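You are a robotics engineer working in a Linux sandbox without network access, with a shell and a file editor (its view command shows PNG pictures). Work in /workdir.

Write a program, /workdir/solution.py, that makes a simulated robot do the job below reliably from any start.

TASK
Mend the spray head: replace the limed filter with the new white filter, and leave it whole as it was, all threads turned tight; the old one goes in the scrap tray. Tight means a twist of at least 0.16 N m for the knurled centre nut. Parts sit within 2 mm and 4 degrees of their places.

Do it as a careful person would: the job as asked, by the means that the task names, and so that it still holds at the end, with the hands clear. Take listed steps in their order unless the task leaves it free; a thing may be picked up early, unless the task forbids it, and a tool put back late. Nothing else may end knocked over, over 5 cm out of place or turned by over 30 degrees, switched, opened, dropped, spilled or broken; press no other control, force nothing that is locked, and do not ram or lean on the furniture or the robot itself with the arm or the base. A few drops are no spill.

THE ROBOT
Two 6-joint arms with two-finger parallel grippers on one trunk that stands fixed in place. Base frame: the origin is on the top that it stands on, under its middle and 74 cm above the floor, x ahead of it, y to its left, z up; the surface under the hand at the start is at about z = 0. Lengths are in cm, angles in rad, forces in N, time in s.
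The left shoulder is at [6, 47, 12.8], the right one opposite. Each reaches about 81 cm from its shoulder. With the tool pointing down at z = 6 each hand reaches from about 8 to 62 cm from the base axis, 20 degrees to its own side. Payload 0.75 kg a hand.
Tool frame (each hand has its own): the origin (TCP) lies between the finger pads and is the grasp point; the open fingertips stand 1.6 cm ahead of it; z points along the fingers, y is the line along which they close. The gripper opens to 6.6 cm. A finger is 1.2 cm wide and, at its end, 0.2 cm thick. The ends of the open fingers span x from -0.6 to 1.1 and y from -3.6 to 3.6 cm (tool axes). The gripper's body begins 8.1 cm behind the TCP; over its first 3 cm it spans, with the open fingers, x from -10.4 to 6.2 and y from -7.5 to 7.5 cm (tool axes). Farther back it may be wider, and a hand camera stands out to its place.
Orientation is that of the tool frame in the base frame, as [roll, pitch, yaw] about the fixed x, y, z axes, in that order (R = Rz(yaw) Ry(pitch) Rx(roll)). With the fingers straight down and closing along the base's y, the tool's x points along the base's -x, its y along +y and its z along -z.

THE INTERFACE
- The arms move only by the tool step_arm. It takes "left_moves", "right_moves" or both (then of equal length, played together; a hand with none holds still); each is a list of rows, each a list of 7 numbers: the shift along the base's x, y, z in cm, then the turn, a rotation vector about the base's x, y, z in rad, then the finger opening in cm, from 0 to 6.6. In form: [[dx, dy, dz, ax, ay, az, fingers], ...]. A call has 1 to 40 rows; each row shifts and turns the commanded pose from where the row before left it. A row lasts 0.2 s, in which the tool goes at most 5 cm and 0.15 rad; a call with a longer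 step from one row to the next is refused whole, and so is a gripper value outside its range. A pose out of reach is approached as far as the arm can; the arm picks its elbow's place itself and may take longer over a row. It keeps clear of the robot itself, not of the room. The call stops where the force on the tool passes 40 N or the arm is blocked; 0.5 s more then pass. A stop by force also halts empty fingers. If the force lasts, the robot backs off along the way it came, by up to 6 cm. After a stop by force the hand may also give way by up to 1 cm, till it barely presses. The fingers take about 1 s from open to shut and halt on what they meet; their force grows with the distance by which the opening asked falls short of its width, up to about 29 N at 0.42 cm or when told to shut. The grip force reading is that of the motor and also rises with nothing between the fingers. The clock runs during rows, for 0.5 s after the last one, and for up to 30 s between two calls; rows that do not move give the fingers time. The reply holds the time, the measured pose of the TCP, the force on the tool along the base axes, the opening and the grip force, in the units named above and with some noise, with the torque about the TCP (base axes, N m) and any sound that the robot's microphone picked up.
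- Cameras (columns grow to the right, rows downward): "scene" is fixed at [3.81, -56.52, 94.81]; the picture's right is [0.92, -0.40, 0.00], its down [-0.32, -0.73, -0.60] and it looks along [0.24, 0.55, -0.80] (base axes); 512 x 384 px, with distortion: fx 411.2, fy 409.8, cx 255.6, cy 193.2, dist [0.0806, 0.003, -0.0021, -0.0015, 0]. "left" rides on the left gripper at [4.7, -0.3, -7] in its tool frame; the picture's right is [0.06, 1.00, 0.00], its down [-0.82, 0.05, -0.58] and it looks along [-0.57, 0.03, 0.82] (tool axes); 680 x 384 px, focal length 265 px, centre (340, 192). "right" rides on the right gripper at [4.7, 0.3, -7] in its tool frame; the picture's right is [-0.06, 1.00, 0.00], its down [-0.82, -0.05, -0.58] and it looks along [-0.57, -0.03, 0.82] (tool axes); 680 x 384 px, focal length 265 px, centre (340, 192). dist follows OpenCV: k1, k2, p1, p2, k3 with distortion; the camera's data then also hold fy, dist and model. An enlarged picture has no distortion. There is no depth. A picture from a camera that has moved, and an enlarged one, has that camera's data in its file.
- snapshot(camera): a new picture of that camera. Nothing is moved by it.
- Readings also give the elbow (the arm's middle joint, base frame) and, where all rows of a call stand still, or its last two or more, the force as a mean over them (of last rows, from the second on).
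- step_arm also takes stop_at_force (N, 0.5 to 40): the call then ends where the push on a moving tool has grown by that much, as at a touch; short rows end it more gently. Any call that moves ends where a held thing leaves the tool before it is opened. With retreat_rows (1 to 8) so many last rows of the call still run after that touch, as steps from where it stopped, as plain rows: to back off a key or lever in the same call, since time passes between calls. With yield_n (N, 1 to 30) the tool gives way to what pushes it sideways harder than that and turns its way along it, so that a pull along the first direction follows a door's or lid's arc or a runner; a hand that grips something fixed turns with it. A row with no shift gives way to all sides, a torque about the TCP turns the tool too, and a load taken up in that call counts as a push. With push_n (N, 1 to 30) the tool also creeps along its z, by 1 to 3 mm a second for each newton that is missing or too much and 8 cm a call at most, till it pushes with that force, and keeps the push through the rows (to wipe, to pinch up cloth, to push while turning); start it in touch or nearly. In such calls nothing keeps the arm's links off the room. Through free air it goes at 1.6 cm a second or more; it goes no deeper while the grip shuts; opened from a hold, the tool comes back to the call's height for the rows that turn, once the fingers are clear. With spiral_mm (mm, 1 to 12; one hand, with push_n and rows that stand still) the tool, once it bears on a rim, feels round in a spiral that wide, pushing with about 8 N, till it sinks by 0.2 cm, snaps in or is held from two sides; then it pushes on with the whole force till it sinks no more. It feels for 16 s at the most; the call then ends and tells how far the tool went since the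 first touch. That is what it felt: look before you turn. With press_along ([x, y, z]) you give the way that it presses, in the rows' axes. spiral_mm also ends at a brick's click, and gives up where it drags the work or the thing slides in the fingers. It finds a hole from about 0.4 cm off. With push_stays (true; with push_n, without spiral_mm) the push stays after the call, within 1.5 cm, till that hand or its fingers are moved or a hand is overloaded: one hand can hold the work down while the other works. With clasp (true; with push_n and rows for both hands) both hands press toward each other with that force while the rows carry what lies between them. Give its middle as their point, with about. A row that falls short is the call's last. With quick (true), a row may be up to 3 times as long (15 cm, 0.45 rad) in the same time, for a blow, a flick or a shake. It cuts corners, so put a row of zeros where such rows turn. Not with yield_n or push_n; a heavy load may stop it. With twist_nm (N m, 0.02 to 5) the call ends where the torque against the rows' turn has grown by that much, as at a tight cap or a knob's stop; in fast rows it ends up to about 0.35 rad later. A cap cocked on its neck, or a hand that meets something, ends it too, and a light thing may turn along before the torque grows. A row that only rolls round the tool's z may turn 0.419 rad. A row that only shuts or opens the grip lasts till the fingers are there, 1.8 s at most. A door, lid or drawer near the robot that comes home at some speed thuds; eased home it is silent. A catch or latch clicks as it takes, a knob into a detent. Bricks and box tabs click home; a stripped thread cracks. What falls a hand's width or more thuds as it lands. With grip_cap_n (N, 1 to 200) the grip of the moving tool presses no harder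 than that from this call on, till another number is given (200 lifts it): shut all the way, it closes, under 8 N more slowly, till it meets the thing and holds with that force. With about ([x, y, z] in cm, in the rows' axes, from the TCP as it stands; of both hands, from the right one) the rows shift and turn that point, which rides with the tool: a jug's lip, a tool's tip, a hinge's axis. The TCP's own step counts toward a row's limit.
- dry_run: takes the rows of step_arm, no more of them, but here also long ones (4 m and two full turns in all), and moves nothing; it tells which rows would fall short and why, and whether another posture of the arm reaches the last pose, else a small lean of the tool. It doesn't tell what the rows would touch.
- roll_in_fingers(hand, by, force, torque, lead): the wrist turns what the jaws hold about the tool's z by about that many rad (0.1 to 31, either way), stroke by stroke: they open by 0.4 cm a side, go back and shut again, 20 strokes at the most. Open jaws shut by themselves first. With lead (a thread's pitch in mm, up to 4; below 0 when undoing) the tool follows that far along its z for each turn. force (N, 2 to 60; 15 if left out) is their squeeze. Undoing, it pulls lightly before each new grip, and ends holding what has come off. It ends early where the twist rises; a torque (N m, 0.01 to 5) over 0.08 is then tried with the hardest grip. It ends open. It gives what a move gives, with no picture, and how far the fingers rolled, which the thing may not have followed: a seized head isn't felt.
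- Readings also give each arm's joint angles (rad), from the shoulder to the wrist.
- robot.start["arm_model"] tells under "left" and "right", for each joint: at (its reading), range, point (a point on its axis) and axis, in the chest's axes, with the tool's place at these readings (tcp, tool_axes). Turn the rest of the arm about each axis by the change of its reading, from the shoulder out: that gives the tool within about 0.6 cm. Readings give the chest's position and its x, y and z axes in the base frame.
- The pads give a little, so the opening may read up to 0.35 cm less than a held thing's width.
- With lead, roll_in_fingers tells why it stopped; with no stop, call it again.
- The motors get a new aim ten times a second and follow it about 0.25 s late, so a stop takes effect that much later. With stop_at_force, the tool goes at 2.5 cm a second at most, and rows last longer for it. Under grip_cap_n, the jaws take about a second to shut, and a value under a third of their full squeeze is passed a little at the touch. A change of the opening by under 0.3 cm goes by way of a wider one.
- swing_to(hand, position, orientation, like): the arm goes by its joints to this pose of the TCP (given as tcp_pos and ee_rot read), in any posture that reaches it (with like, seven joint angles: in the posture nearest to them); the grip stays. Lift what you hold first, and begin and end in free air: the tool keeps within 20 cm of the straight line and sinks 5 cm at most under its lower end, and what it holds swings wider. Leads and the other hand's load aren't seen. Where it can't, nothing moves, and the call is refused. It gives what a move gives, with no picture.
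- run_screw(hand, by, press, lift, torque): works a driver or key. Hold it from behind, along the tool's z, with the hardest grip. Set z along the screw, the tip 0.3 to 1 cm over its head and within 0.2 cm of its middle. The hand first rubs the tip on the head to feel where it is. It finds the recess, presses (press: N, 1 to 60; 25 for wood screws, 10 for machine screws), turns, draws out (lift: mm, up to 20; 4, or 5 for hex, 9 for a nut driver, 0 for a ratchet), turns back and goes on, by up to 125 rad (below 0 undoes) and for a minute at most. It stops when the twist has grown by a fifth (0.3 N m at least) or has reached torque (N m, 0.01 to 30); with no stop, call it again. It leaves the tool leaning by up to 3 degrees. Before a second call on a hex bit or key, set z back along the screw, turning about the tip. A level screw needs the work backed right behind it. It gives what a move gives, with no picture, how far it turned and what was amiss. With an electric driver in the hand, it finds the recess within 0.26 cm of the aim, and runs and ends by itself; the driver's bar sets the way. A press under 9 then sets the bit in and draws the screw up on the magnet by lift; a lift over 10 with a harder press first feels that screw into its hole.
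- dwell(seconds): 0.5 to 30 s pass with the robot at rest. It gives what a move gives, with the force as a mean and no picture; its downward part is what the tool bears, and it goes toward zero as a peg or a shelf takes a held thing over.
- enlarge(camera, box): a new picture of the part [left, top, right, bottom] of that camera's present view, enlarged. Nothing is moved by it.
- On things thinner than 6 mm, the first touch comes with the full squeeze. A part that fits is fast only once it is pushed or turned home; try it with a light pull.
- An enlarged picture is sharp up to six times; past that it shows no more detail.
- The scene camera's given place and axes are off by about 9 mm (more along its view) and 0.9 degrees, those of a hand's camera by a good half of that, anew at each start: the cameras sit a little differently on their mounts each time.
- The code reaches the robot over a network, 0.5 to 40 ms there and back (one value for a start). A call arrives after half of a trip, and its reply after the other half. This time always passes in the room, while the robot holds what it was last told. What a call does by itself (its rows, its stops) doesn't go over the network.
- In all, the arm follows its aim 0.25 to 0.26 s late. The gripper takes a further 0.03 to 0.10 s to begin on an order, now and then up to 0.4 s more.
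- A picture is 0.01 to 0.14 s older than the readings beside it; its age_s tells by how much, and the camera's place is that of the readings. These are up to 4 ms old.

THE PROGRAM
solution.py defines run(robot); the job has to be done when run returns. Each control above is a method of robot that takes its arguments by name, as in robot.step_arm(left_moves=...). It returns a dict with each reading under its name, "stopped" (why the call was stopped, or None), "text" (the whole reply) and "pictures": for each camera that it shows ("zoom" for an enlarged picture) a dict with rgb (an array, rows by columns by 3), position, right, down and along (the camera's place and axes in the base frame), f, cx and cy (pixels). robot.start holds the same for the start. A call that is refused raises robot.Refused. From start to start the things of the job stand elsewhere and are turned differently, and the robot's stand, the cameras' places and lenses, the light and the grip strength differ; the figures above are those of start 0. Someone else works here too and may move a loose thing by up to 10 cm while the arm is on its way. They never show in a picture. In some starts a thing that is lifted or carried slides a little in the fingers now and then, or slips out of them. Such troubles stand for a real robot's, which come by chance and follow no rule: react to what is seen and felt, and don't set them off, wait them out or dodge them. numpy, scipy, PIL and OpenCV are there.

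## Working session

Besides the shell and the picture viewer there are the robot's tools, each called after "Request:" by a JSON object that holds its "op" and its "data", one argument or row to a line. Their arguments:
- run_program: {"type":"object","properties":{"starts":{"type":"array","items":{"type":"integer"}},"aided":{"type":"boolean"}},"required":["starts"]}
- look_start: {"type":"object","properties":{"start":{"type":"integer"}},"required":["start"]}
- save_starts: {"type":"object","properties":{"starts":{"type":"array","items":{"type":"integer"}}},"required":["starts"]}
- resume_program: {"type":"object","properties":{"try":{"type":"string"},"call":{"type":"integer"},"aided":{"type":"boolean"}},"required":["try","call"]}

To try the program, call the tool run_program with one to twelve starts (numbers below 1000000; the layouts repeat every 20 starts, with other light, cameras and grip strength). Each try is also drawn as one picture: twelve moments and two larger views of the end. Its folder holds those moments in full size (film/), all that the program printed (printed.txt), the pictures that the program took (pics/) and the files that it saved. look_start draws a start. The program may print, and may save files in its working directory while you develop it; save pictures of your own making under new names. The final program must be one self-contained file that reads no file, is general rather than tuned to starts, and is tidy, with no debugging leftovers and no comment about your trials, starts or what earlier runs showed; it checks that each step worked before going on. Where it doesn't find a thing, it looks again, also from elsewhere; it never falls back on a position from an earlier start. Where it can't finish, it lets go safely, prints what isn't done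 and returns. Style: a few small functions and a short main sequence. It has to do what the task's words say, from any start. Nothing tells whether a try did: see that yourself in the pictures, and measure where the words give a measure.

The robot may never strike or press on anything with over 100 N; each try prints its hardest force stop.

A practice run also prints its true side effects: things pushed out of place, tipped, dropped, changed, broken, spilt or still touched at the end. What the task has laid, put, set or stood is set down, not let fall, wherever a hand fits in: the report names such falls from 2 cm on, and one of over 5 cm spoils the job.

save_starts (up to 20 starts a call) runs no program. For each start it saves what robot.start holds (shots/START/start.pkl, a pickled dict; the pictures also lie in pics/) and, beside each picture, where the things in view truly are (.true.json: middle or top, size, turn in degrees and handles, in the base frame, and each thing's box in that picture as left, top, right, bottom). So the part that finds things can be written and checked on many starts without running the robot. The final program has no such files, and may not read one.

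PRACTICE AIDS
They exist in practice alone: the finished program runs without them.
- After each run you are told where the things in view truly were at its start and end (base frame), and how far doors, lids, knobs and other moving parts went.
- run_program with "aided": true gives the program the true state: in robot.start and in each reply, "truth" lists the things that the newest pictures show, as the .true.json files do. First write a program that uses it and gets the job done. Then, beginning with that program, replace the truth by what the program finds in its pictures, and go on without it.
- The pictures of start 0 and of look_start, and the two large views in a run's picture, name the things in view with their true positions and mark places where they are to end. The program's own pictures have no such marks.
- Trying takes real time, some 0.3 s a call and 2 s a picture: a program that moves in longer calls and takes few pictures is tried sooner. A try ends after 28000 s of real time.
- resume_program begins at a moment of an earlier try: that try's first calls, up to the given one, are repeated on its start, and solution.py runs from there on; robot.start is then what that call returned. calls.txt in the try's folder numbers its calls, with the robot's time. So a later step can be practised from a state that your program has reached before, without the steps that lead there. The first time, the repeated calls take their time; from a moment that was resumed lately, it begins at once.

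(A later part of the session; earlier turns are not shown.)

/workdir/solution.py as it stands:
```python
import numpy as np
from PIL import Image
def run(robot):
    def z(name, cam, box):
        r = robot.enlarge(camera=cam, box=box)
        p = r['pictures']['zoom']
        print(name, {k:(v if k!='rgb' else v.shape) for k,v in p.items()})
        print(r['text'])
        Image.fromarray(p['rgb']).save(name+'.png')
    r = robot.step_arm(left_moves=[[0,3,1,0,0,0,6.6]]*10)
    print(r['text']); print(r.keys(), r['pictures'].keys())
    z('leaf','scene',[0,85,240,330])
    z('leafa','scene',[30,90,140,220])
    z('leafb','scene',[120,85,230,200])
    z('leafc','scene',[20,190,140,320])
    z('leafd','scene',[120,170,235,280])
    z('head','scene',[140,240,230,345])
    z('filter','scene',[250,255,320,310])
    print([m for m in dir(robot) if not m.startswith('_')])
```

Request:
{"op": "run_program", "data": {
  "starts": [16],
  "aided": true
}}

```text
start 16: the program ran to its end; ended at 4 s after 8 calls; force stops 0; side effects: none; picture: runs/002_start16/film.png
truly, at the start (base frame, cm): white filter middle [28.2, -4.9, 1.3], turned 21.0 degrees; chrome shell middle [30.8, 14.0, 9.3], turned -90.0 degrees; spray rose middle [30.8, 14.0, 11.1], turned -90.0 degrees; knurled centre nut middle [30.8, 14.0, 12.5], turned -90.0 degrees; scrap tray top [24.7, -20.1, 0.4], turned -86.0 degrees; scrap tray middle [24.7, -20.1, 1.5], turned -86.0 degrees; leaflet middle [54.2, 17.6, 13.3], turned -74.0 degrees
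truly, at the end (base frame, cm): white filter middle [28.2, -4.9, 1.3], turned 21.0 degrees; chrome shell middle [30.8, 14.0, 9.3], turned -90.0 degrees; spray rose middle [30.8, 14.0, 11.1], turned -90.0 degrees; knurled centre nut middle [30.8, 14.0, 12.5], turned -90.0 degrees; scrap tray top [24.7, -20.1, 0.4], turned -86.0 degrees; scrap tray middle [24.7, -20.1, 1.5], turned -86.0 degrees; leaflet middle [54.2, 17.6, 13.3], turned -74.0 degrees
_force', 'left_joint angles', 'left_elbow', 'right_tcp_pos', 'right_ee_rot', 'right_contact_force', 'right_wrist_torque', 'right_finger_gap', 'right_gripper_force', 'right_joint angles', 'right_elbow', "left joints allow a turn about the tool's z of", 'chest position', 'chest axes', 'truth', 'pictures']) dict_keys([])
leaf {'position': array([-30.74,  35.14,  69.95]), 'right': array([-0.478 , -0.8784,  0.    ]), 'down': array([-0.4942,  0.269 , -0.8267]), 'along': array([ 0.7261, -0.3952, -0.5627]), 'f': 797.2, 'cx': 402.2, 'cy': 169.4, 'age_s': 0.084, 'rgb': (384, 512, 3)}
1.57 times; it has an f, cx and cy of its own
leafa {'position': array([-30.74,  35.14,  69.95]), 'right': array([-0.478 , -0.8784,  0.    ]), 'down': array([-0.4942,  0.269 , -0.8267]), 'along': array([ 0.7261, -0.3952, -0.5627]), 'f': 1507.5, 'cx': 754.8, 'cy': 304.2, 'age_s': 0.063, 'rgb': (384, 512, 3)}
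2.97 times; it has an f, cx and cy of its own
leafb {'position': array([-30.74,  35.14,  69.95]), 'right': array([-0.478 , -0.8784,  0.    ]), 'down': array([-0.4942,  0.269 , -0.8267]), 'along': array([ 0.7261, -0.3952, -0.5627]), 'f': 1697.8, 'cx': 523.4, 'cy': 360.9, 'age_s': 0.119, 'rgb': (384, 512, 3)}
3.34 times; it has an f, cx and cy of its own
leafc {'position': array([-30.74,  35.14,  69.95]), 'right': array([-0.478 , -0.8784,  0.    ]), 'down': array([-0.4942,  0.269 , -0.8267]), 'along': array([ 0.7261, -0.3952, -0.5627]), 'f': 1507.5, 'cx': 760.8, 'cy': 9.2, 'age_s': 0.059, 'rgb': (384, 512, 3)}
2.97 times; it has an f, cx and cy of its own
leafd {'position': array([-30.74,  35.14,  69.95]), 'right': array([-0.478 , -0.8784,  0.    ]), 'down': array([-0.4942,  0.269 , -0.8267]), 'along': array([ 0.7261, -0.3952, -0.5627]), 'f': 1770.7, 'cx': 526.4, 'cy': 80.9, 'age_s': 0.095, 'rgb': (384, 512, 3)}
3.49 times; it has an f, cx and cy of its own
head {'position': array([-30.74,  35.14,  69.95]), 'right': array([-0.478 , -0.8784,  0.    ]), 'down': array([-0.4942,  0.269 , -0.8267]), 'along': array([ 0.7261, -0.3952, -0.5627]), 'f': 1864.2, 'cx': 513.5, 'cy': -171.8, 'age_s': 0.074, 'rgb': (384, 512, 3)}
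3.67 times; it has an f, cx and cy of its own
filter {'position': array([-30.74,  35.14,  69.95]), 'right': array([-0.478 , -0.8784,  0.    ]), 'down': array([-0.4942,  0.269 , -0.8267]), 'along': array([ 0.7261, -0.3952, -0.5627]), 'f': 3554.3, 'cx': 50.5, 'cy': -433.5, 'age_s': 0.073, 'rgb': (384, 512, 3)}
7.00 times; it has an f, cx and cy of its own
['Refused', 'start']
```

```bash
cd /workdir; ls -R runs/002_start16; head -40 runs/002_start16/printed.txt; cat runs/002_start16/calls.txt; cd runs/002_start16; python3 -c "
from PIL import Image
import glob
W=Image.new('RGB',(512*3,384*2))
for i,n in enumerate(['leafa','leafb','head','leafc','leafd','filter']):
    W.paste(Image.open(glob.glob('**/'+n+'.png',recursive=True)[0]),((i%3)*512,(i//3)*384))
W.save('/workdir/pics/m.png')
"
```

```text
runs/002_start16:
calls.txt
film
film.png
filter.png
head.png
leaf.png
leafa.png
leafb.png
leafc.png
leafd.png
pics
printed.txt
solution.py

runs/002_start16/film:
00_0s.png
01_0s.png
02_0s.png
03_0s.png
04_0s.png
05_0s.png
06_4s.png
07_4s.png
08_4s.png
09_4s.png
10_4s.png
11_4s.png

runs/002_start16/pics:
000_left.json
000_left.png
000_right.json
000_right.png
000_scene.json
000_scene.png
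002_zoom.json
002_zoom.png
003_zoom.json
003_zoom.png
004_zoom.json
004_zoom.png
005_zoom.json
005_zoom.png
006_zoom.json
006_zoom.png
007_zoom.json
007_zoom.png
008_zoom.json
008_zoom.png
time_s: 2.6
left_tcp_pos: [29.98, 48.91, 38.83]
left_ee_rot: [-3.136, -0.003, -3.141]
left_contact_force: [-4.8, -0.7, -6.4]
left_wrist_torque: [0.01, -0.16, 0.03]
left_finger_gap: 6.57
left_gripper_force: 0.0
left_joint angles: [-0.084, -0.246, 0.0, 1.276, 0.005, 2.117, -0.082]
left_elbow: [4.28, 46.77, 43.57]
right_tcp_pos: [26.99, -10.64, 28.5]
right_ee_rot: [-3.131, -0.008, -3.14]
right_contact_force: [-1.8, -2.2, -2.6]
right_wrist_torque: [0.11, -0.05, -0.02]
right_finger_gap: 6.6
right_gripper_force: 0.1
right_joint angles: [1.047, 0.257, 0.0, 1.04, 0.003, 1.859, 1.044]
right_elbow: [12.65, -35.25, 40.46]
left joints allow a turn about the tool's z of: [2.967, -3.142]
chest position: [0.01, -0.0, 12.77]
chest axes: [[1.0, 0.0, 0.0], [0.0, 1.0, 0.0], [0.0, 0.0, 1.0]]
dict_keys(['stopped', 'text', 'time_s', 'left_tcp_pos', 'left_ee_rot', 'left_contact_force', 'left_wrist_torque', 'left_finger_gap', 'left_gripper_force', 'left_joint angles', 'left_elbow', 'right_tcp_pos', 'right_ee_rot', 'right_contact_force', 'right_wrist_torque', 'right_finger_gap', 'right_gripper_force', 'right_joint angles', 'right_elbow', "left joints allow a turn about the tool's z of", 'chest position', 'chest axes', 'truth', 'pictures']) dict_keys([])
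leaf {'position': array([-30.74,  35.14,  69.95]), 'right': array([-0.478 , -0.8784,  0.    ]), 'down': array([-0.4942,  0.269 , -0.8267]), 'along': array([ 0.7261, -0.3952, -0.5627]), 'f': 797.2, 'cx': 402.2, 'cy': 169.4, 'age_s': 0.084, 'rgb': (384, 512, 3)}
1.57 times; it has an f, cx and cy of its own
leafa {'position': array([-30.74,  35.14,  69.95]), 'right': array([-0.478 , -0.8784,  0.    ]), 'down': array([-0.4942,  0.269 , -0.8267]), 'along': array([ 0.7261, -0.3952, -0.5627]), 'f': 1507.5, 'cx': 754.8, 'cy': 304.2, 'age_s': 0.063, 'rgb': (384, 512, 3)}
2.97 times; it has an f, cx and cy of its own
leafb {'position': array([-30.74,  35.14,  69.95]), 'right': array([-0.478 , -0.8784,  0.    ]), 'down': array([-0.4942,  0.269 , -0.8267]), 'along': array([ 0.7261, -0.3952, -0.5627]), 'f': 1697.8, 'cx': 523.4, 'cy': 360.9, 'age_s': 0.119, 'rgb': (384, 512, 3)}
3.34 times; it has an f, cx and cy of its own
leafc {'position': array([-30.74,  35.14,  69.95]), 'right': array([-0.478 , -0.8784,  0.    ]), 'down': array([-0.4942,  0.269 , -0.8267]), 'along': array([ 0.7261, -0.3952, -0.5627]), 'f': 1507.5, 'cx': 760.8, 'cy': 9.2, 'age_s': 0.059, 'rgb': (384, 512, 3)}
2.97 times; it has an f, cx and cy of its own
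leafd {'position': array([-30.74,  35.14,  69.95]), 'right': array([-0.478 , -0.8784,  0.    ]), 'down': array([-0.4942,  0.269 , -0.8267]), 'along': array([ 0.7261, -0.3952, -0.5627]), 'f': 1770.7, 'cx': 526.4, 'cy': 80.9, 'age_s': 0.095, 'rgb': (384, 512, 3)}
3.49 times; it has an f, cx and cy of its own
head {'position': array([-30.74,  35.14,  69.95]), 'right': array([-0.478 , -0.8784,  0.    ]), 'down': array([-0.4942,  0.269 , -0.8267]), 'along': array([ 0.7261, -0.3952, -0.5627]), 'f': 1864.2, 'cx': 513.5, 'cy': -171.8, 'age_s': 0.074, 'rgb': (384, 512, 3)}
3.67 times; it has an f, cx and cy of its own
filter {'position': array([-30.74,  35.14,  69.95]), 'right': array([-0.478 , -0.8784,  0.    ]), 'down': array([-0.4942,  0.269 , -0.8267]), 'along': array([ 0.7261, -0.3952, -0.5627]), 'f': 3554.3, 'cx': 50.5, 'cy': -433.5, 'age_s': 0.073, 'rgb': (384, 512, 3)}
7.00 times; it has an f, cx and cy of its own
['Refused', 'start']
1 2.6 s step_arm
2 2.6 s enlarge
3 2.8 s enlarge
4 2.9 s enlarge
5 3.1 s enlarge
6 3.2 s enlarge
7 3.4 s enlarge
8 3.6 s enlarge
```

View /workdir/pics/m.png

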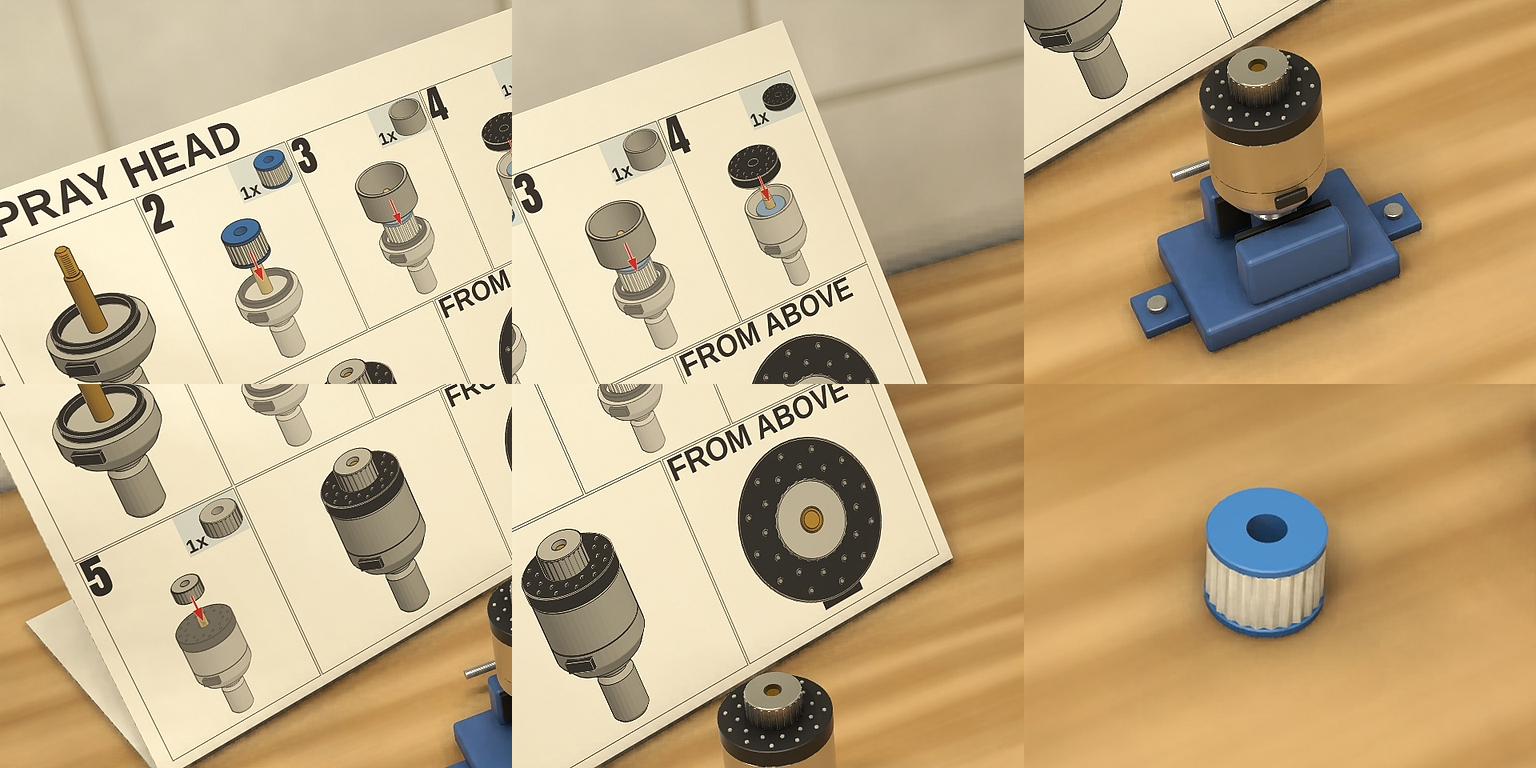

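```bash
mkdir -p /workdir/dev; cd /workdir; cat > dev/lib0.py <<'E'
import numpy as np, pickle, math
from PIL import Image
from scipy.spatial.transform import Rotation as Rot
np.set_printoptions(precision=3, suppress=True, linewidth=160)
def down(yaw=0.0):
    return Rot.from_euler('z', yaw).as_matrix() @ np.diag([-1.,1,-1])
class Arm:
    def __init__(s, robot, hand):
        s.robot, s.hand = robot, hand
        s.r = robot.start
        s.gap = s.r[hand+'_finger_gap']
    @property
    def p(s): return np.array(s.r[s.hand+'_tcp_pos'])
    @property
    def R(s): return Rot.from_euler('xyz', s.r[s.hand+'_ee_rot']).as_matrix()
    def rows(s, rows, **kw):
        s.r = s.robot.step_arm(**{s.hand+'_moves': [[float(x) for x in r] for r in rows]}, **kw)
        if s.r['stopped']: print('   STOPPED', s.r['stopped'])
        return s.r
    def rel(s, d, w=(0,0,0), step=2.5, rest=0, **kw):
        d, w = np.array(d,float), np.array(w,float)
        n = int(max(1, math.ceil(np.linalg.norm(d)/step), math.ceil(np.linalg.norm(w)/0.12)))
        rows = [[*(d/n), *(w/n), s.gap]]*n + [[0]*6+[s.gap]]*rest
        while rows:
            s.rows(rows[:40], **kw); rows = rows[40:]
        return s.r
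    def goto(s, p, R=None, it=1, **kw):
        for i in range(it):
            w = Rot.from_matrix(R @ s.R.T).as_rotvec() if R is not None else np.zeros(3)
            s.rel(np.array(p)-s.p, w, **kw)
            w = Rot.from_matrix(R @ s.R.T).as_rotvec() if R is not None else np.zeros(3)
            print('  goto', np.array(p), 'err', s.p-np.array(p), np.degrees(-w), 'F', s.r[s.hand+'_contact_force'], 't', s.r['time_s'])
    def grip(s, g, **kw):
        s.gap = g
        s.rows([[0]*6+[g]], **kw)
        print('  grip', g, s.r[s.hand+'_finger_gap'], s.r[s.hand+'_gripper_force'])
    def show(s, tag=''):
        print(tag, 'p', s.p, 'rot', s.r[s.hand+'_ee_rot'], 'F', s.r[s.hand+'_contact_force'], 'T', s.r[s.hand+'_wrist_torque'], 'gap', s.r[s.hand+'_finger_gap'], s.r[s.hand+'_gripper_force'], 't', s.r['time_s'])
def snap(robot, name, cam, box=None):
    r = robot.enlarge(camera=cam, box=[int(b) for b in box]) if box is not None else robot.snapshot(camera=cam)
    p = r['pictures']['zoom' if box is not None else cam]
    Image.fromarray(p['rgb']).save(name+'.png')
    pickle.dump(r, open(name+'.pkl','wb'))
    return r
def proj(pic, P):
    d = np.asarray(P,float)-pic['position']
    z = d@pic['along']
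    return np.stack([pic['cx']+pic['f']*(d@pic['right'])/z, pic['cy']+pic['f']*(d@pic['down'])/z],-1)
def truth(r, name):
    t = r['truth']
    t = t['things'] if isinstance(t, dict) else t
    for th in t:
        if th['name']==name: return th
def zoom_at(robot, name, P, half=12):
    pic = robot.start['pictures'].get('scene') if 'pictures' in robot.start else None
    u,v = proj(pic,P); h = half*pic['f']/np.linalg.norm(np.array(P)-pic['position'])
    return snap(robot,name,'scene',[max(0,u-h*4/3),max(0,v-h),min(512,u+h*4/3),min(384,v+h)])
E
cat > dev/e1.py <<'E'
def run(robot):
    L = Arm(robot,'left')
    print(robot.start['truth'])
    h = np.array(truth(robot.start,'knurled centre nut')['centre'])
    L.goto(h+[0,0,12], down(), it=3)
    r=snap(robot,'a0','left'); print(r.keys()); print(r['text'])
    L.goto(h+[0,0,6], down(), it=3)
    snap(robot,'a1','left')
    snap(robot,'a1z','left',[240,10,440,190])
    zoom_at(robot,'s1',h+[0,0,10],18)
    L.goto(h+[0,0,3.5], down(), it=3)
    snap(robot,'a2','left')
    snap(robot,'a2z','left',[220,30,460,230])
    for d in ([.1,0,0],[0,.1,0],[0,0,.1]):
        for sg in (1,-1):
            for i in range(5):
                L.rel(np.array(d)*sg); L.show(str(np.array(d)*sg))
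    L.goto(h+[0,0,6], down(), it=1)
    L.grip(0); snap(robot,'a3','left')
    L.grip(3); snap(robot,'a4','left')
    r=robot.dry_run(left_moves=[[0,-60,0,0,0,0,3]]); print(r)
E
cat dev/lib0.py dev/e1.py > solution.py
cat > dev/mont.py <<'E'
import sys,glob
from PIL import Image, ImageDraw
d=sys.argv[1]; cols=int(sys.argv[2]); names=sys.argv[3:]
ims=[Image.open(f'{d}/{n}.png' if not n.endswith('.png') else f'{d}/{n}').convert('RGB') for n in names]
w=max(i.width for i in ims); h=max(i.height for i in ims)
W=Image.new('RGB',(w*cols,h*((len(ims)+cols-1)//cols)))
for i,im in enumerate(ims):
    ImageDraw.Draw(im).text((3,3),names[i],fill=(255,255,0))
    W.paste(im,((i%cols)*w,(i//cols)*h))
W.save('/workdir/pics/m.png')
E
```

```text
(no output)
```

Request:
{"op": "run_program", "data": {
  "starts": [16],
  "aided": true
}}

```text
start 16: the program ran to its end; ended at 34 s after 51 calls; force stops 0; side effects: none; picture: runs/003_start16/film.png
truly, at the start (base frame, cm): white filter middle [28.2, -4.9, 1.3], turned 21.0 degrees; chrome shell middle [30.8, 14.0, 9.3], turned -90.0 degrees; spray rose middle [30.8, 14.0, 11.1], turned -90.0 degrees; knurled centre nut middle [30.8, 14.0, 12.5], turned -90.0 degrees; scrap tray top [24.7, -20.1, 0.4], turned -86.0 degrees; scrap tray middle [24.7, -20.1, 1.5], turned -86.0 degrees; leaflet middle [54.2, 17.6, 13.3], turned -74.0 degrees
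truly, at the end (base frame, cm): white filter middle [28.2, -4.9, 1.3], turned 21.0 degrees; chrome shell middle [30.8, 14.0, 9.3], turned -90.0 degrees; spray rose middle [30.8, 14.0, 11.1], turned -90.0 degrees; knurled centre nut middle [30.8, 14.0, 12.5], turned -90.0 degrees; scrap tray top [24.7, -20.1, 0.4], turned -86.0 degrees; leaflet middle [54.2, 17.6, 13.3], turned -74.0 degrees; scrap tray middle [24.7, -20.1, 1.5], turned -86.0 degrees
 14.03 15.63] rot [3.133, -0.005, 3.14] F [-2.4, 4.6, -2.8] T [-0.1, -0.12, 0.01] gap 6.57 0.0 t 24.4
[0.  0.  0.1] p [30.83 14.03 15.65] rot [3.133, -0.005, 3.14] F [-1.6, 2.0, -1.7] T [-0.13, -0.15, 0.0] gap 6.57 0.1 t 25.1
[0.  0.  0.1] p [30.81 14.07 15.66] rot [3.131, -0.007, 3.14] F [-1.7, 2.7, -2.3] T [-0.12, -0.13, -0.02] gap 6.57 0.1 t 25.8
[0.  0.  0.1] p [30.8  14.08 15.68] rot [3.13, -0.007, 3.14] F [-2.7, 3.1, -2.2] T [-0.14, -0.08, -0.02] gap 6.57 0.0 t 26.5
[-0.  -0.  -0.1] p [30.81 14.06 15.71] rot [3.13, -0.007, 3.14] F [-1.9, 2.3, -2.6] T [-0.15, -0.12, 0.0] gap 6.57 0.1 t 27.2
[-0.  -0.  -0.1] p [30.81 14.05 15.73] rot [3.131, -0.007, 3.14] F [-1.4, 2.1, -2.0] T [-0.06, -0.05, -0.02] gap 6.57 0.0 t 27.9
[-0.  -0.  -0.1] p [30.82 14.04 15.74] rot [3.131, -0.007, 3.14] F [-1.3, 2.8, -1.2] T [0.03, -0.03, -0.03] gap 6.57 0.0 t 28.6
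[-0.  -0.  -0.1] p [30.82 14.03 15.75] rot [3.131, -0.007, 3.14] F [0.1, 0.7, 0.8] T [0.13, 0.03, 0.0] gap 6.57 0.1 t 29.4
[-0.  -0.  -0.1] p [30.83 14.03 15.75] rot [3.131, -0.007, 3.14] F [-0.1, 0.5, -0.1] T [0.11, 0.04, 0.01] gap 6.57 0.0 t 30.1
  goto [30.8 14.  18.5] err [ 0.11 -0.2  -0.84] [ 0.607  0.63  -0.095] F [-0.6, 1.9, -2.4] t 31.0
  grip 0 0.01 23.2
  grip 3 2.98 0.1
{'stopped': None, 'text': 'left hand would fall short: row 1 (row 1: the arm would meet the other arm; short by 45.5 cm and 0.0 rad; no clear posture reaches the last pose from here)', 'left hand would fall short': 'row 1 (row 1: the arm would meet the other arm; short by 45.5 cm and 0.0 rad; no clear posture reaches the last pose from here)', 'truth': [{'name': 'white filter', 'centre': [28.2, -4.9, 1.3], 'size': [3.3, 3.3, 2.5], 'yaw': 21.0, 'tilt': 0, 'foot_top_z': [0.0, 2.5]}, {'name': 'chrome shell', 'centre': [30.8, 14.0, 9.3], 'size': [5.4, 5.4, 3.0], 'yaw': -90.0, 'tilt': 0, 'foot_top_z': [7.8, 10.8]}, {'name': 'spray rose', 'centre': [30.8, 14.0, 11.1], 'size': [5.5, 5.5, 1.4], 'yaw': -90.0, 'tilt': 0, 'foot_top_z': [10.4, 11.8]}, {'name': 'knurled centre nut', 'centre': [30.8, 14.0, 12.5], 'size': [2.7, 2.7, 1.4], 'yaw': -90.0, 'tilt': 0, 'foot_top_z': [11.8, 13.2]}, {'name': 'scrap tray', 'top': [24.7, -20.1, 0.4], 'size': [10.4, 9.4], 'yaw': -86.0}, {'name': 'leaflet', 'centre': [54.2, 17.6, 13.3], 'size': [42.0, 19.3, 26.5], 'yaw': -74.0, 'tilt': 0, 'foot_top_z': [0.0, 26.5]}, {'name': 'scrap tray', 'centre': [24.7, -20.1, 1.5], 'size': [11.0, 10.0, 3.0], 'yaw': -86.0, 'tilt': 0, 'foot_top_z': [0.0, 3.0]}], 'pictures': {}}
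```

```bash
cd /workdir; cut -c1-220 runs/003_start16/printed.txt; python3 dev/mont.py runs/003_start16 3 a0 a1 a1z s1 a2 a2z a3 a4
```

```text
[{'name': 'white filter', 'centre': [28.2, -4.9, 1.3], 'size': [3.3, 3.3, 2.5], 'yaw': 21.0, 'tilt': 0, 'foot_top_z': [0.0, 2.5]}, {'name': 'chrome shell', 'centre': [30.8, 14.0, 9.3], 'size': [5.4, 5.4, 3.0], 'yaw': -90
  goto [30.8 14.  24.5] err [-0.17  0.37  0.3 ] [0.378 0.287 0.09 ] F [-4.0, 5.2, -2.0] t 1.2
  goto [30.8 14.  24.5] err [ 0.06 -0.2   0.09] [-0.491 -0.459  0.204] F [-0.6, 0.2, -0.1] t 2.0
  goto [30.8 14.  24.5] err [ 0.07 -0.23  0.03] [-0.493 -0.629 -0.209] F [1.2, -1.6, 1.1] t 2.7
dict_keys(['stopped', 'text', 'taken', 'truth', 'pictures'])
taken
  goto [30.8 14.  18.5] err [-0.21  0.2  -0.07] [ 0.608  0.686 -0.209] F [0.4, -2.3, 1.7] t 4.0
  goto [30.8 14.  18.5] err [-0.06  0.06 -0.14] [0.205 0.287 0.205] F [1.3, -0.4, 1.4] t 4.8
  goto [30.8 14.  18.5] err [ 0.11 -0.1  -0.19] [-0.32  -0.172  0.205] F [2.5, -1.4, 2.4] t 5.5
  goto [30.8 14.  16. ] err [-0.01  0.11  0.44] [-0.321 -0.286 -0.092] F [1.3, -1.0, 2.0] t 6.9
  goto [30.8 14.  16. ] err [ 0.04  0.01 -0.15] [ 0.091 -0.    -0.091] F [-2.0, 3.2, -0.8] t 7.6
  goto [30.8 14.  16. ] err [ 0.01  0.04 -0.19] [ 0.206  0.114 -0.091] F [-2.9, 3.1, -1.5] t 8.3
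[0.1 0.  0. ] p [30.82 14.03 15.82] rot [3.138, -0.002, 3.14] F [-2.6, 3.5, -1.8] T [-0.16, -0.07, 0.01] gap 6.57 0.0 t 9.6
[0.1 0.  0. ] p [30.83 14.05 15.8 ] rot [3.136, -0.003, 3.14] F [-4.4, 5.3, -1.9] T [-0.11, -0.07, -0.02] gap 6.57 0.1 t 10.3
[0.1 0.  0. ] p [30.94 14.03 15.77] rot [3.136, -0.003, 3.14] F [-4.6, 4.3, -1.9] T [-0.14, -0.1, 0.01] gap 6.57 0.0 t 11.0
[0.1 0.  0. ] p [31.01 14.09 15.77] rot [3.136, -0.001, 3.14] F [-2.8, 4.0, -1.8] T [-0.07, -0.1, 0.03] gap 6.57 0.1 t 11.7
[0.1 0.  0. ] p [31.11 14.04 15.82] rot [3.136, -0.003, 3.14] F [-3.7, 5.4, -2.1] T [-0.1, -0.1, -0.01] gap 6.57 0.2 t 12.4
[-0.1 -0.  -0. ] p [31.12 14.04 15.83] rot [3.136, -0.003, 3.14] F [-2.6, 2.7, -1.0] T [-0.09, -0.02, 0.06] gap 6.57 0.0 t 13.1
[-0.1 -0.  -0. ] p [31.12 14.03 15.83] rot [3.136, -0.003, 3.14] F [-3.9, 3.3, -1.3] T [-0.09, -0.05, -0.02] gap 6.57 0.1 t 13.8
[-0.1 -0.  -0. ] p [31.12 14.03 15.83] rot [3.136, -0.003, 3.14] F [-0.3, 1.8, 0.2] T [-0.04, -0.04, 0.02] gap 6.57 0.1 t 14.5
[-0.1 -0.  -0. ] p [31.04 13.98 15.84] rot [3.136, -0.003, 3.14] F [0.2, -0.2, 0.6] T [-0.02, 0.02, -0.02] gap 6.57 0.0 t 15.2
[-0.1 -0.  -0. ] p [30.98 13.94 15.84] rot [3.136, -0.003, 3.14] F [0.0, 0.3, 1.0] T [-0.01, -0.02, 0.01] gap 6.57 0.2 t 15.9
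[0.  0.1 0. ] p [30.96 13.93 15.83] rot [3.135, -0.003, 3.14] F [1.7, -1.3, 1.2] T [-0.06, -0.03, -0.02] gap 6.57 0.1 t 16.6
[0.  0.1 0. ] p [30.88 14.02 15.64] rot [3.131, -0.007, 3.14] F [2.0, -3.0, 1.5] T [0.1, 0.1, 0.03] gap 6.57 0.1 t 17.4
[0.  0.1 0. ] p [30.83 14.13 15.44] rot [3.13, -0.009, 3.14] F [2.5, -4.7, 1.9] T [0.13, 0.07, 0.01] gap 6.57 0.0 t 18.1
[0.  0.1 0. ] p [30.82 14.26 15.26] rot [3.126, -0.011, 3.14] F [2.8, -4.4, 2.5] T [0.15, 0.08, -0.02] gap 6.57 0.0 t 18.8
[0.  0.1 0. ] p [30.85 14.29 15.25] rot [3.126, -0.011, 3.14] F [2.6, -4.1, 1.4] T [0.07, 0.06, 0.01] gap 6.57 0.1 t 19.5
[-0.  -0.1 -0. ] p [30.84 14.3  15.25] rot [3.126, -0.011, 3.14] F [2.1, -1.8, 0.3] T [0.05, 0.05, 0.01] gap 6.57 0.1 t 20.2
[-0.  -0.1 -0. ] p [30.84 14.3  15.25] rot [3.126, -0.011, 3.14] F [1.1, -1.1, 0.3] T [0.06, 0.02, -0.03] gap 6.57 0.0 t 20.9
[-0.  -0.1 -0. ] p [30.82 14.29 15.26] rot [3.126, -0.011, 3.14] F [0.3, -0.1, -0.4] T [0.07, 0.01, -0.01] gap 6.57 0.0 t 21.6
[-0.  -0.1 -0. ] p [30.77 14.23 15.27] rot [3.126, -0.011, 3.14] F [-1.5, 3.1, -1.8] T [0.04, 0.0, -0.02] gap 6.57 0.0 t 22.3
[-0.  -0.1 -0. ] p [30.76 14.2  15.29] rot [3.128, -0.009, 3.14] F [-2.6, 3.8, -1.7] T [0.05, 0.01, -0.03] gap 6.57 0.0 t 23.0
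[0.  0.  0.1] p [30.86 14.02 15.53] rot [3.133, -0.005, 3.14] F [-1.0, 4.3, -3.2] T [-0.12, -0.11, -0.01] gap 6.57 0.1 t 23.7
[0.  0.  0.1] p [30.84 14.03 15.63] rot [3.133, -0.005, 3.14] F [-2.4, 4.6, -2.8] T [-0.1, -0.12, 0.01] gap 6.57 0.0 t 24.4
[0.  0.  0.1] p [30.83 14.03 15.65] rot [3.133, -0.005, 3.14] F [-1.6, 2.0, -1.7] T [-0.13, -0.15, 0.0] gap 6.57 0.1 t 25.1
[0.  0.  0.1] p [30.81 14.07 15.66] rot [3.131, -0.007, 3.14] F [-1.7, 2.7, -2.3] T [-0.12, -0.13, -0.02] gap 6.57 0.1 t 25.8
[0.  0.  0.1] p [30.8  14.08 15.68] rot [3.13, -0.007, 3.14] F [-2.7, 3.1, -2.2] T [-0.14, -0.08, -0.02] gap 6.57 0.0 t 26.5
[-0.  -0.  -0.1] p [30.81 14.06 15.71] rot [3.13, -0.007, 3.14] F [-1.9, 2.3, -2.6] T [-0.15, -0.12, 0.0] gap 6.57 0.1 t 27.2
[-0.  -0.  -0.1] p [30.81 14.05 15.73] rot [3.131, -0.007, 3.14] F [-1.4, 2.1, -2.0] T [-0.06, -0.05, -0.02] gap 6.57 0.0 t 27.9
[-0.  -0.  -0.1] p [30.82 14.04 15.74] rot [3.131, -0.007, 3.14] F [-1.3, 2.8, -1.2] T [0.03, -0.03, -0.03] gap 6.57 0.0 t 28.6
[-0.  -0.  -0.1] p [30.82 14.03 15.75] rot [3.131, -0.007, 3.14] F [0.1, 0.7, 0.8] T [0.13, 0.03, 0.0] gap 6.57 0.1 t 29.4
[-0.  -0.  -0.1] p [30.83 14.03 15.75] rot [3.131, -0.007, 3.14] F [-0.1, 0.5, -0.1] T [0.11, 0.04, 0.01] gap 6.57 0.0 t 30.1
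  goto [30.8 14.  18.5] err [ 0.11 -0.2  -0.84] [ 0.607  0.63  -0.095] F [-0.6, 1.9, -2.4] t 31.0
  grip 0 0.01 23.2
  grip 3 2.98 0.1
{'stopped': None, 'text': 'left hand would fall short: row 1 (row 1: the arm would meet the other arm; short by 45.5 cm and 0.0 rad; no clear posture reaches the last pose from here)', 'left hand would fall short': 'row 
```

View /workdir/pics/m.png

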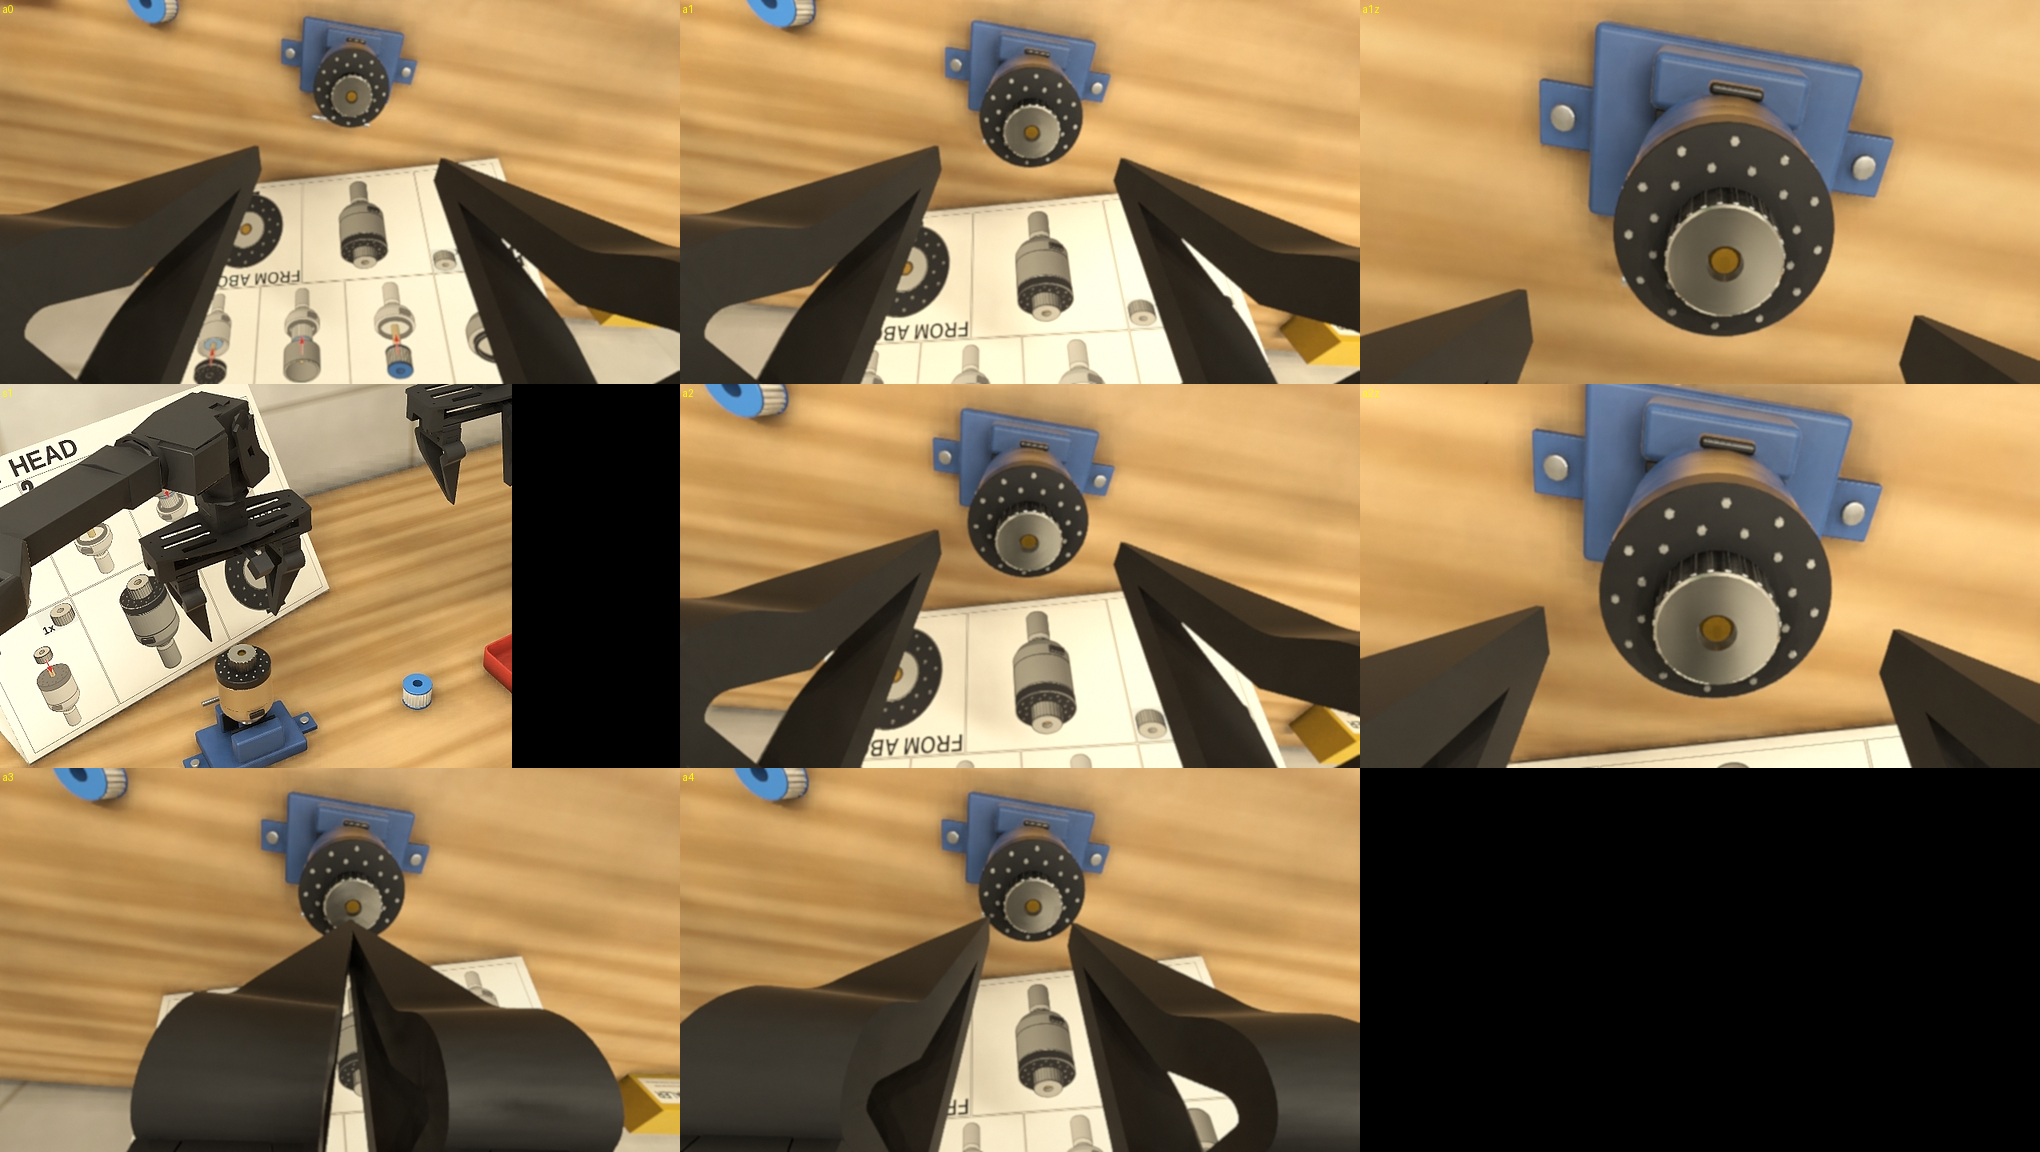

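```bash
cd /workdir; cat >> dev/lib0.py <<'E'
class Kin:
    J=[0,1,3,4,5,6]
    def __init__(s, start, hand):
        m=start['arm_model'][hand]; s.m=m
        s.q0=np.array(m['at'])[s.J]; s.pt=np.array(m['point'])[s.J]+start['chest position']; s.ax=np.array(m['axis'])[s.J]
        s.ax/=np.linalg.norm(s.ax,axis=1)[:,None]
        s.p0=np.array(m['tcp'])+start['chest position']; s.R0=Rot.from_matrix(np.array(m['tool_axes']).T).as_matrix()
    def fk(s,q):
        R=np.eye(3); t=np.zeros(3); P=[];A=[]
        for i in range(6):
            P.append(R@s.pt[i]+t); A.append(R@s.ax[i])
            Q=Rot.from_rotvec(s.ax[i]*(q[i]-s.q0[i])).as_matrix()
            t=t+R@(s.pt[i]-Q@s.pt[i]); R=R@Q
        p=R@s.p0+t; P=np.array(P);A=np.array(A)
        Jm=np.vstack([np.cross(A,p-P).T,A.T])
        return p,R@s.R0,Jm
    def ik(s,p,R,q):
        q=np.array(q,float)
        for i in range(30):
            p1,R1,Jm=s.fk(q)
            e=np.r_[p-p1,Rot.from_matrix(R@R1.T).as_rotvec()]
            dq=np.linalg.solve(Jm,e); q+=dq*min(1,0.3/np.abs(dq).max())
            if np.abs(dq).max()<1e-7: break
        return q
E
cat > dev/e2.py <<'E'
def run(robot):
    L = Arm(robot,'left'); K=Kin(robot.start,'left')
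    h = np.array(truth(robot.start,'knurled centre nut')['centre'])
    st=dict(p=L.p.copy(),R=L.R.copy())
    def q(): return np.array(L.r['left_joint angles'])[K.J]
    def cmd(p,R,**kw):
        L.rel(p-st['p'],Rot.from_matrix(R@st['R'].T).as_rotvec(),**kw); st['p']=p.copy(); st['R']=R.copy()
    def rep(tag):
        qc=K.ik(st['p'],st['R'],q()); qm=K.ik(L.p,L.R,q())
        print(tag,'t',L.r['time_s'],'perr',L.p-st['p'],'lag mrad',np.round((qc-qm)*1000,1),'qread-qm',np.round((q()-qm)*1000,1),'F',L.r['left_contact_force'],L.r['left_wrist_torque'])
        return qc,qm
    rep('start')
    cmd(h+[0,0,7],down()); rep('moved')
    for i in range(4):
        L.r=robot.dwell(seconds=0.5); rep('dwell')
    qc0=K.ik(st['p'],st['R'],q())
    n=0
    for j in range(6):
        for a in (0.03,0,-0.03,0):
            qq=qc0.copy(); qq[j]+=a
            p,R,_=K.fk(qq); cmd(p,R); rep(f'j{j} {a}')
            L.r=robot.dwell(seconds=1); rep('      dw')
            if a==0:
                r=snap(robot,f'b{n}','left',[250,10,450,170]); pickle.dump(L.r,open(f'r{n}.pkl','wb')); n+=1
E
cat dev/lib0.py dev/e2.py > solution.py
```

```text
(no output)
```

Request:
{"op": "run_program", "data": {
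  "starts": [16],
  "aided": true
}}

```text
start 16: the program ran to its end; ended at 62 s after 65 calls; force stops 0; side effects: none; picture: runs/004_start16/film.png
truly, at the start (base frame, cm): white filter middle [28.2, -4.9, 1.3], turned 21.0 degrees; chrome shell middle [30.8, 14.0, 9.3], turned -90.0 degrees; spray rose middle [30.8, 14.0, 11.1], turned -90.0 degrees; knurled centre nut middle [30.8, 14.0, 12.5], turned -90.0 degrees; scrap tray top [24.7, -20.1, 0.4], turned -86.0 degrees; scrap tray middle [24.7, -20.1, 1.5], turned -86.0 degrees; leaflet middle [54.2, 17.6, 13.3], turned -74.0 degrees
truly, at the end (base frame, cm): white filter middle [28.2, -4.9, 1.3], turned 21.0 degrees; chrome shell middle [30.8, 14.0, 9.3], turned -90.0 degrees; spray rose middle [30.8, 14.0, 11.1], turned -90.0 degrees; knurled centre nut middle [30.8, 14.0, 12.5], turned -90.0 degrees; scrap tray top [24.7, -20.1, 0.4], turned -86.0 degrees; leaflet middle [54.2, 17.6, 13.3], turned -74.0 degrees; scrap tray middle [24.7, -20.1, 1.5], turned -86.0 degrees
 -1.  -0.1  0. ] F [0.2, -0.5, -0.5] [-0.12, -0.12, 0.03]
      dw t 45.7 perr [-0.04   0.041 -0.009] lag mrad [ 0.1  7.1 -9.9 -0.7 10.4 -1.3] qread-qm [ 0.9 -0.3 -0.4 -1.3  0.   2.3] F [1.4, 0.9, 0.8] [-0.14, -0.08, -0.01]
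j4 0 t 46.4 perr [-0.23  0.28 -0.02] lag mrad [-0.4  6.7 -9.9 -0.1 -5.1 -1.9] qread-qm [ 0.4 -0.6 -0.4 -0.8 -1.4  1.6] F [-1.6, 2.2, -1.1] [0.15, 0.1, 0.0]
      dw t 47.9 perr [-0.21  0.25  0.01] lag mrad [-0.2  7.1 -9.4 -0.5 -3.8 -1.8] qread-qm [ 0.5  1.7  0.2 -1.1 -0.1  1.8] F [-3.0, 3.4, -1.6] [0.1, 0.05, 0.0]
j4 -0.03 t 48.9 perr [-0.26   0.329  0.031] lag mrad [ -0.6   5.9  -6.9   0.7 -11.6  -2.1] qread-qm [ 0.2  0.5  0.7 -0.  -1.9  1.5] F [-3.2, 4.6, -2.0] [0.1, 0.15, -0.04]
      dw t 50.4 perr [-0.24   0.289  0.071] lag mrad [ -0.6   6.   -5.7   0.3 -10.6  -2.1] qread-qm [ 0.2  0.6 -0.1 -0.4 -1.   1.5] F [-2.8, 3.7, -1.3] [0.13, 0.11, -0.07]
j4 0 t 51.1 perr [0.   0.03 0.07] lag mrad [-0.5  5.  -4.5  1.9  5.4 -2.1] qread-qm [ 0.3 -0.4  1.  -0.8 -0.9  1.4] F [-0.2, 0.4, -0.4] [-0.14, -0.11, -0.01]
      dw t 52.6 perr [-0.02  0.05  0.06] lag mrad [-0.6  5.9 -6.2  1.9  6.1 -2.2] qread-qm [ 0.2  0.6 -0.6 -0.8 -0.2  1.3] F [-0.3, 0.1, 1.4] [-0.08, -0.1, 0.01]
j5 0.03 t 53.5 perr [-0.03  0.05  0.06] lag mrad [ 0.4  4.9 -4.8 -0.5  4.   7.8] qread-qm [ 1.1 -0.4  0.8  0.8 -2.4  0.4] F [0.4, -1.3, -0.2] [-0.05, -0.1, -0.02]
      dw t 55.0 perr [-0.03  0.07  0.03] lag mrad [ 0.7  5.4 -6.5 -0.5  5.1  8.1] qread-qm [ 1.4  0.1  1.1  0.8 -1.2  0.7] F [0.1, -1.0, 1.5] [-0.02, -0.1, -0.01]
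j5 0 t 55.8 perr [-0.02  0.06  0.02] lag mrad [ 0.7  4.9 -6.1 -0.5  5.3 -7.8] qread-qm [-0.5 -0.5  1.4  0.8 -1.1  0.8] F [2.5, -2.6, 2.3] [0.14, 0.09, 0.02]
      dw t 57.3 perr [-0.05  0.08  0.  ] lag mrad [ 0.5  6.  -8.3 -0.5  6.4 -8.1] qread-qm [-0.8  0.7 -0.8  0.8  0.  -1.5] F [2.0, -2.9, 2.1] [0.15, 0.09, 0.02]
j5 -0.03 t 58.2 perr [-0.05  0.09 -0.01] lag mrad [ 0.7  6.3 -8.9 -0.7  6.7 -2.7] qread-qm [-0.6  0.9  0.6  0.6 -1.6  0.9] F [1.1, -0.8, 1.5] [0.05, 0.06, 0.02]
      dw t 59.8 perr [-0.05  0.1  -0.02] lag mrad [ 0.8  6.5 -9.6 -0.7  7.2 -2.5] qread-qm [-0.5  1.2 -0.1  0.6 -1.2  1. ] F [1.3, -1.5, 2.5] [0.06, 0.04, 0.0]
j5 0 t 60.5 perr [-0.05  0.1  -0.03] lag mrad [  0.8   6.5 -10.   -0.6   7.5   4.4] qread-qm [-0.5  1.2 -0.4  0.7 -0.8  1. ] F [1.4, -1.3, 0.5] [0.09, 0.08, -0.02]
      dw t 62.0 perr [-0.06  0.1  -0.05] lag mrad [  0.6   6.7 -10.9  -0.6   8.2   4.2] qread-qm [-0.7  1.3 -1.3  0.7 -0.1  0.8] F [1.6, -1.5, 1.1] [0.11, 0.04, -0.04]
```

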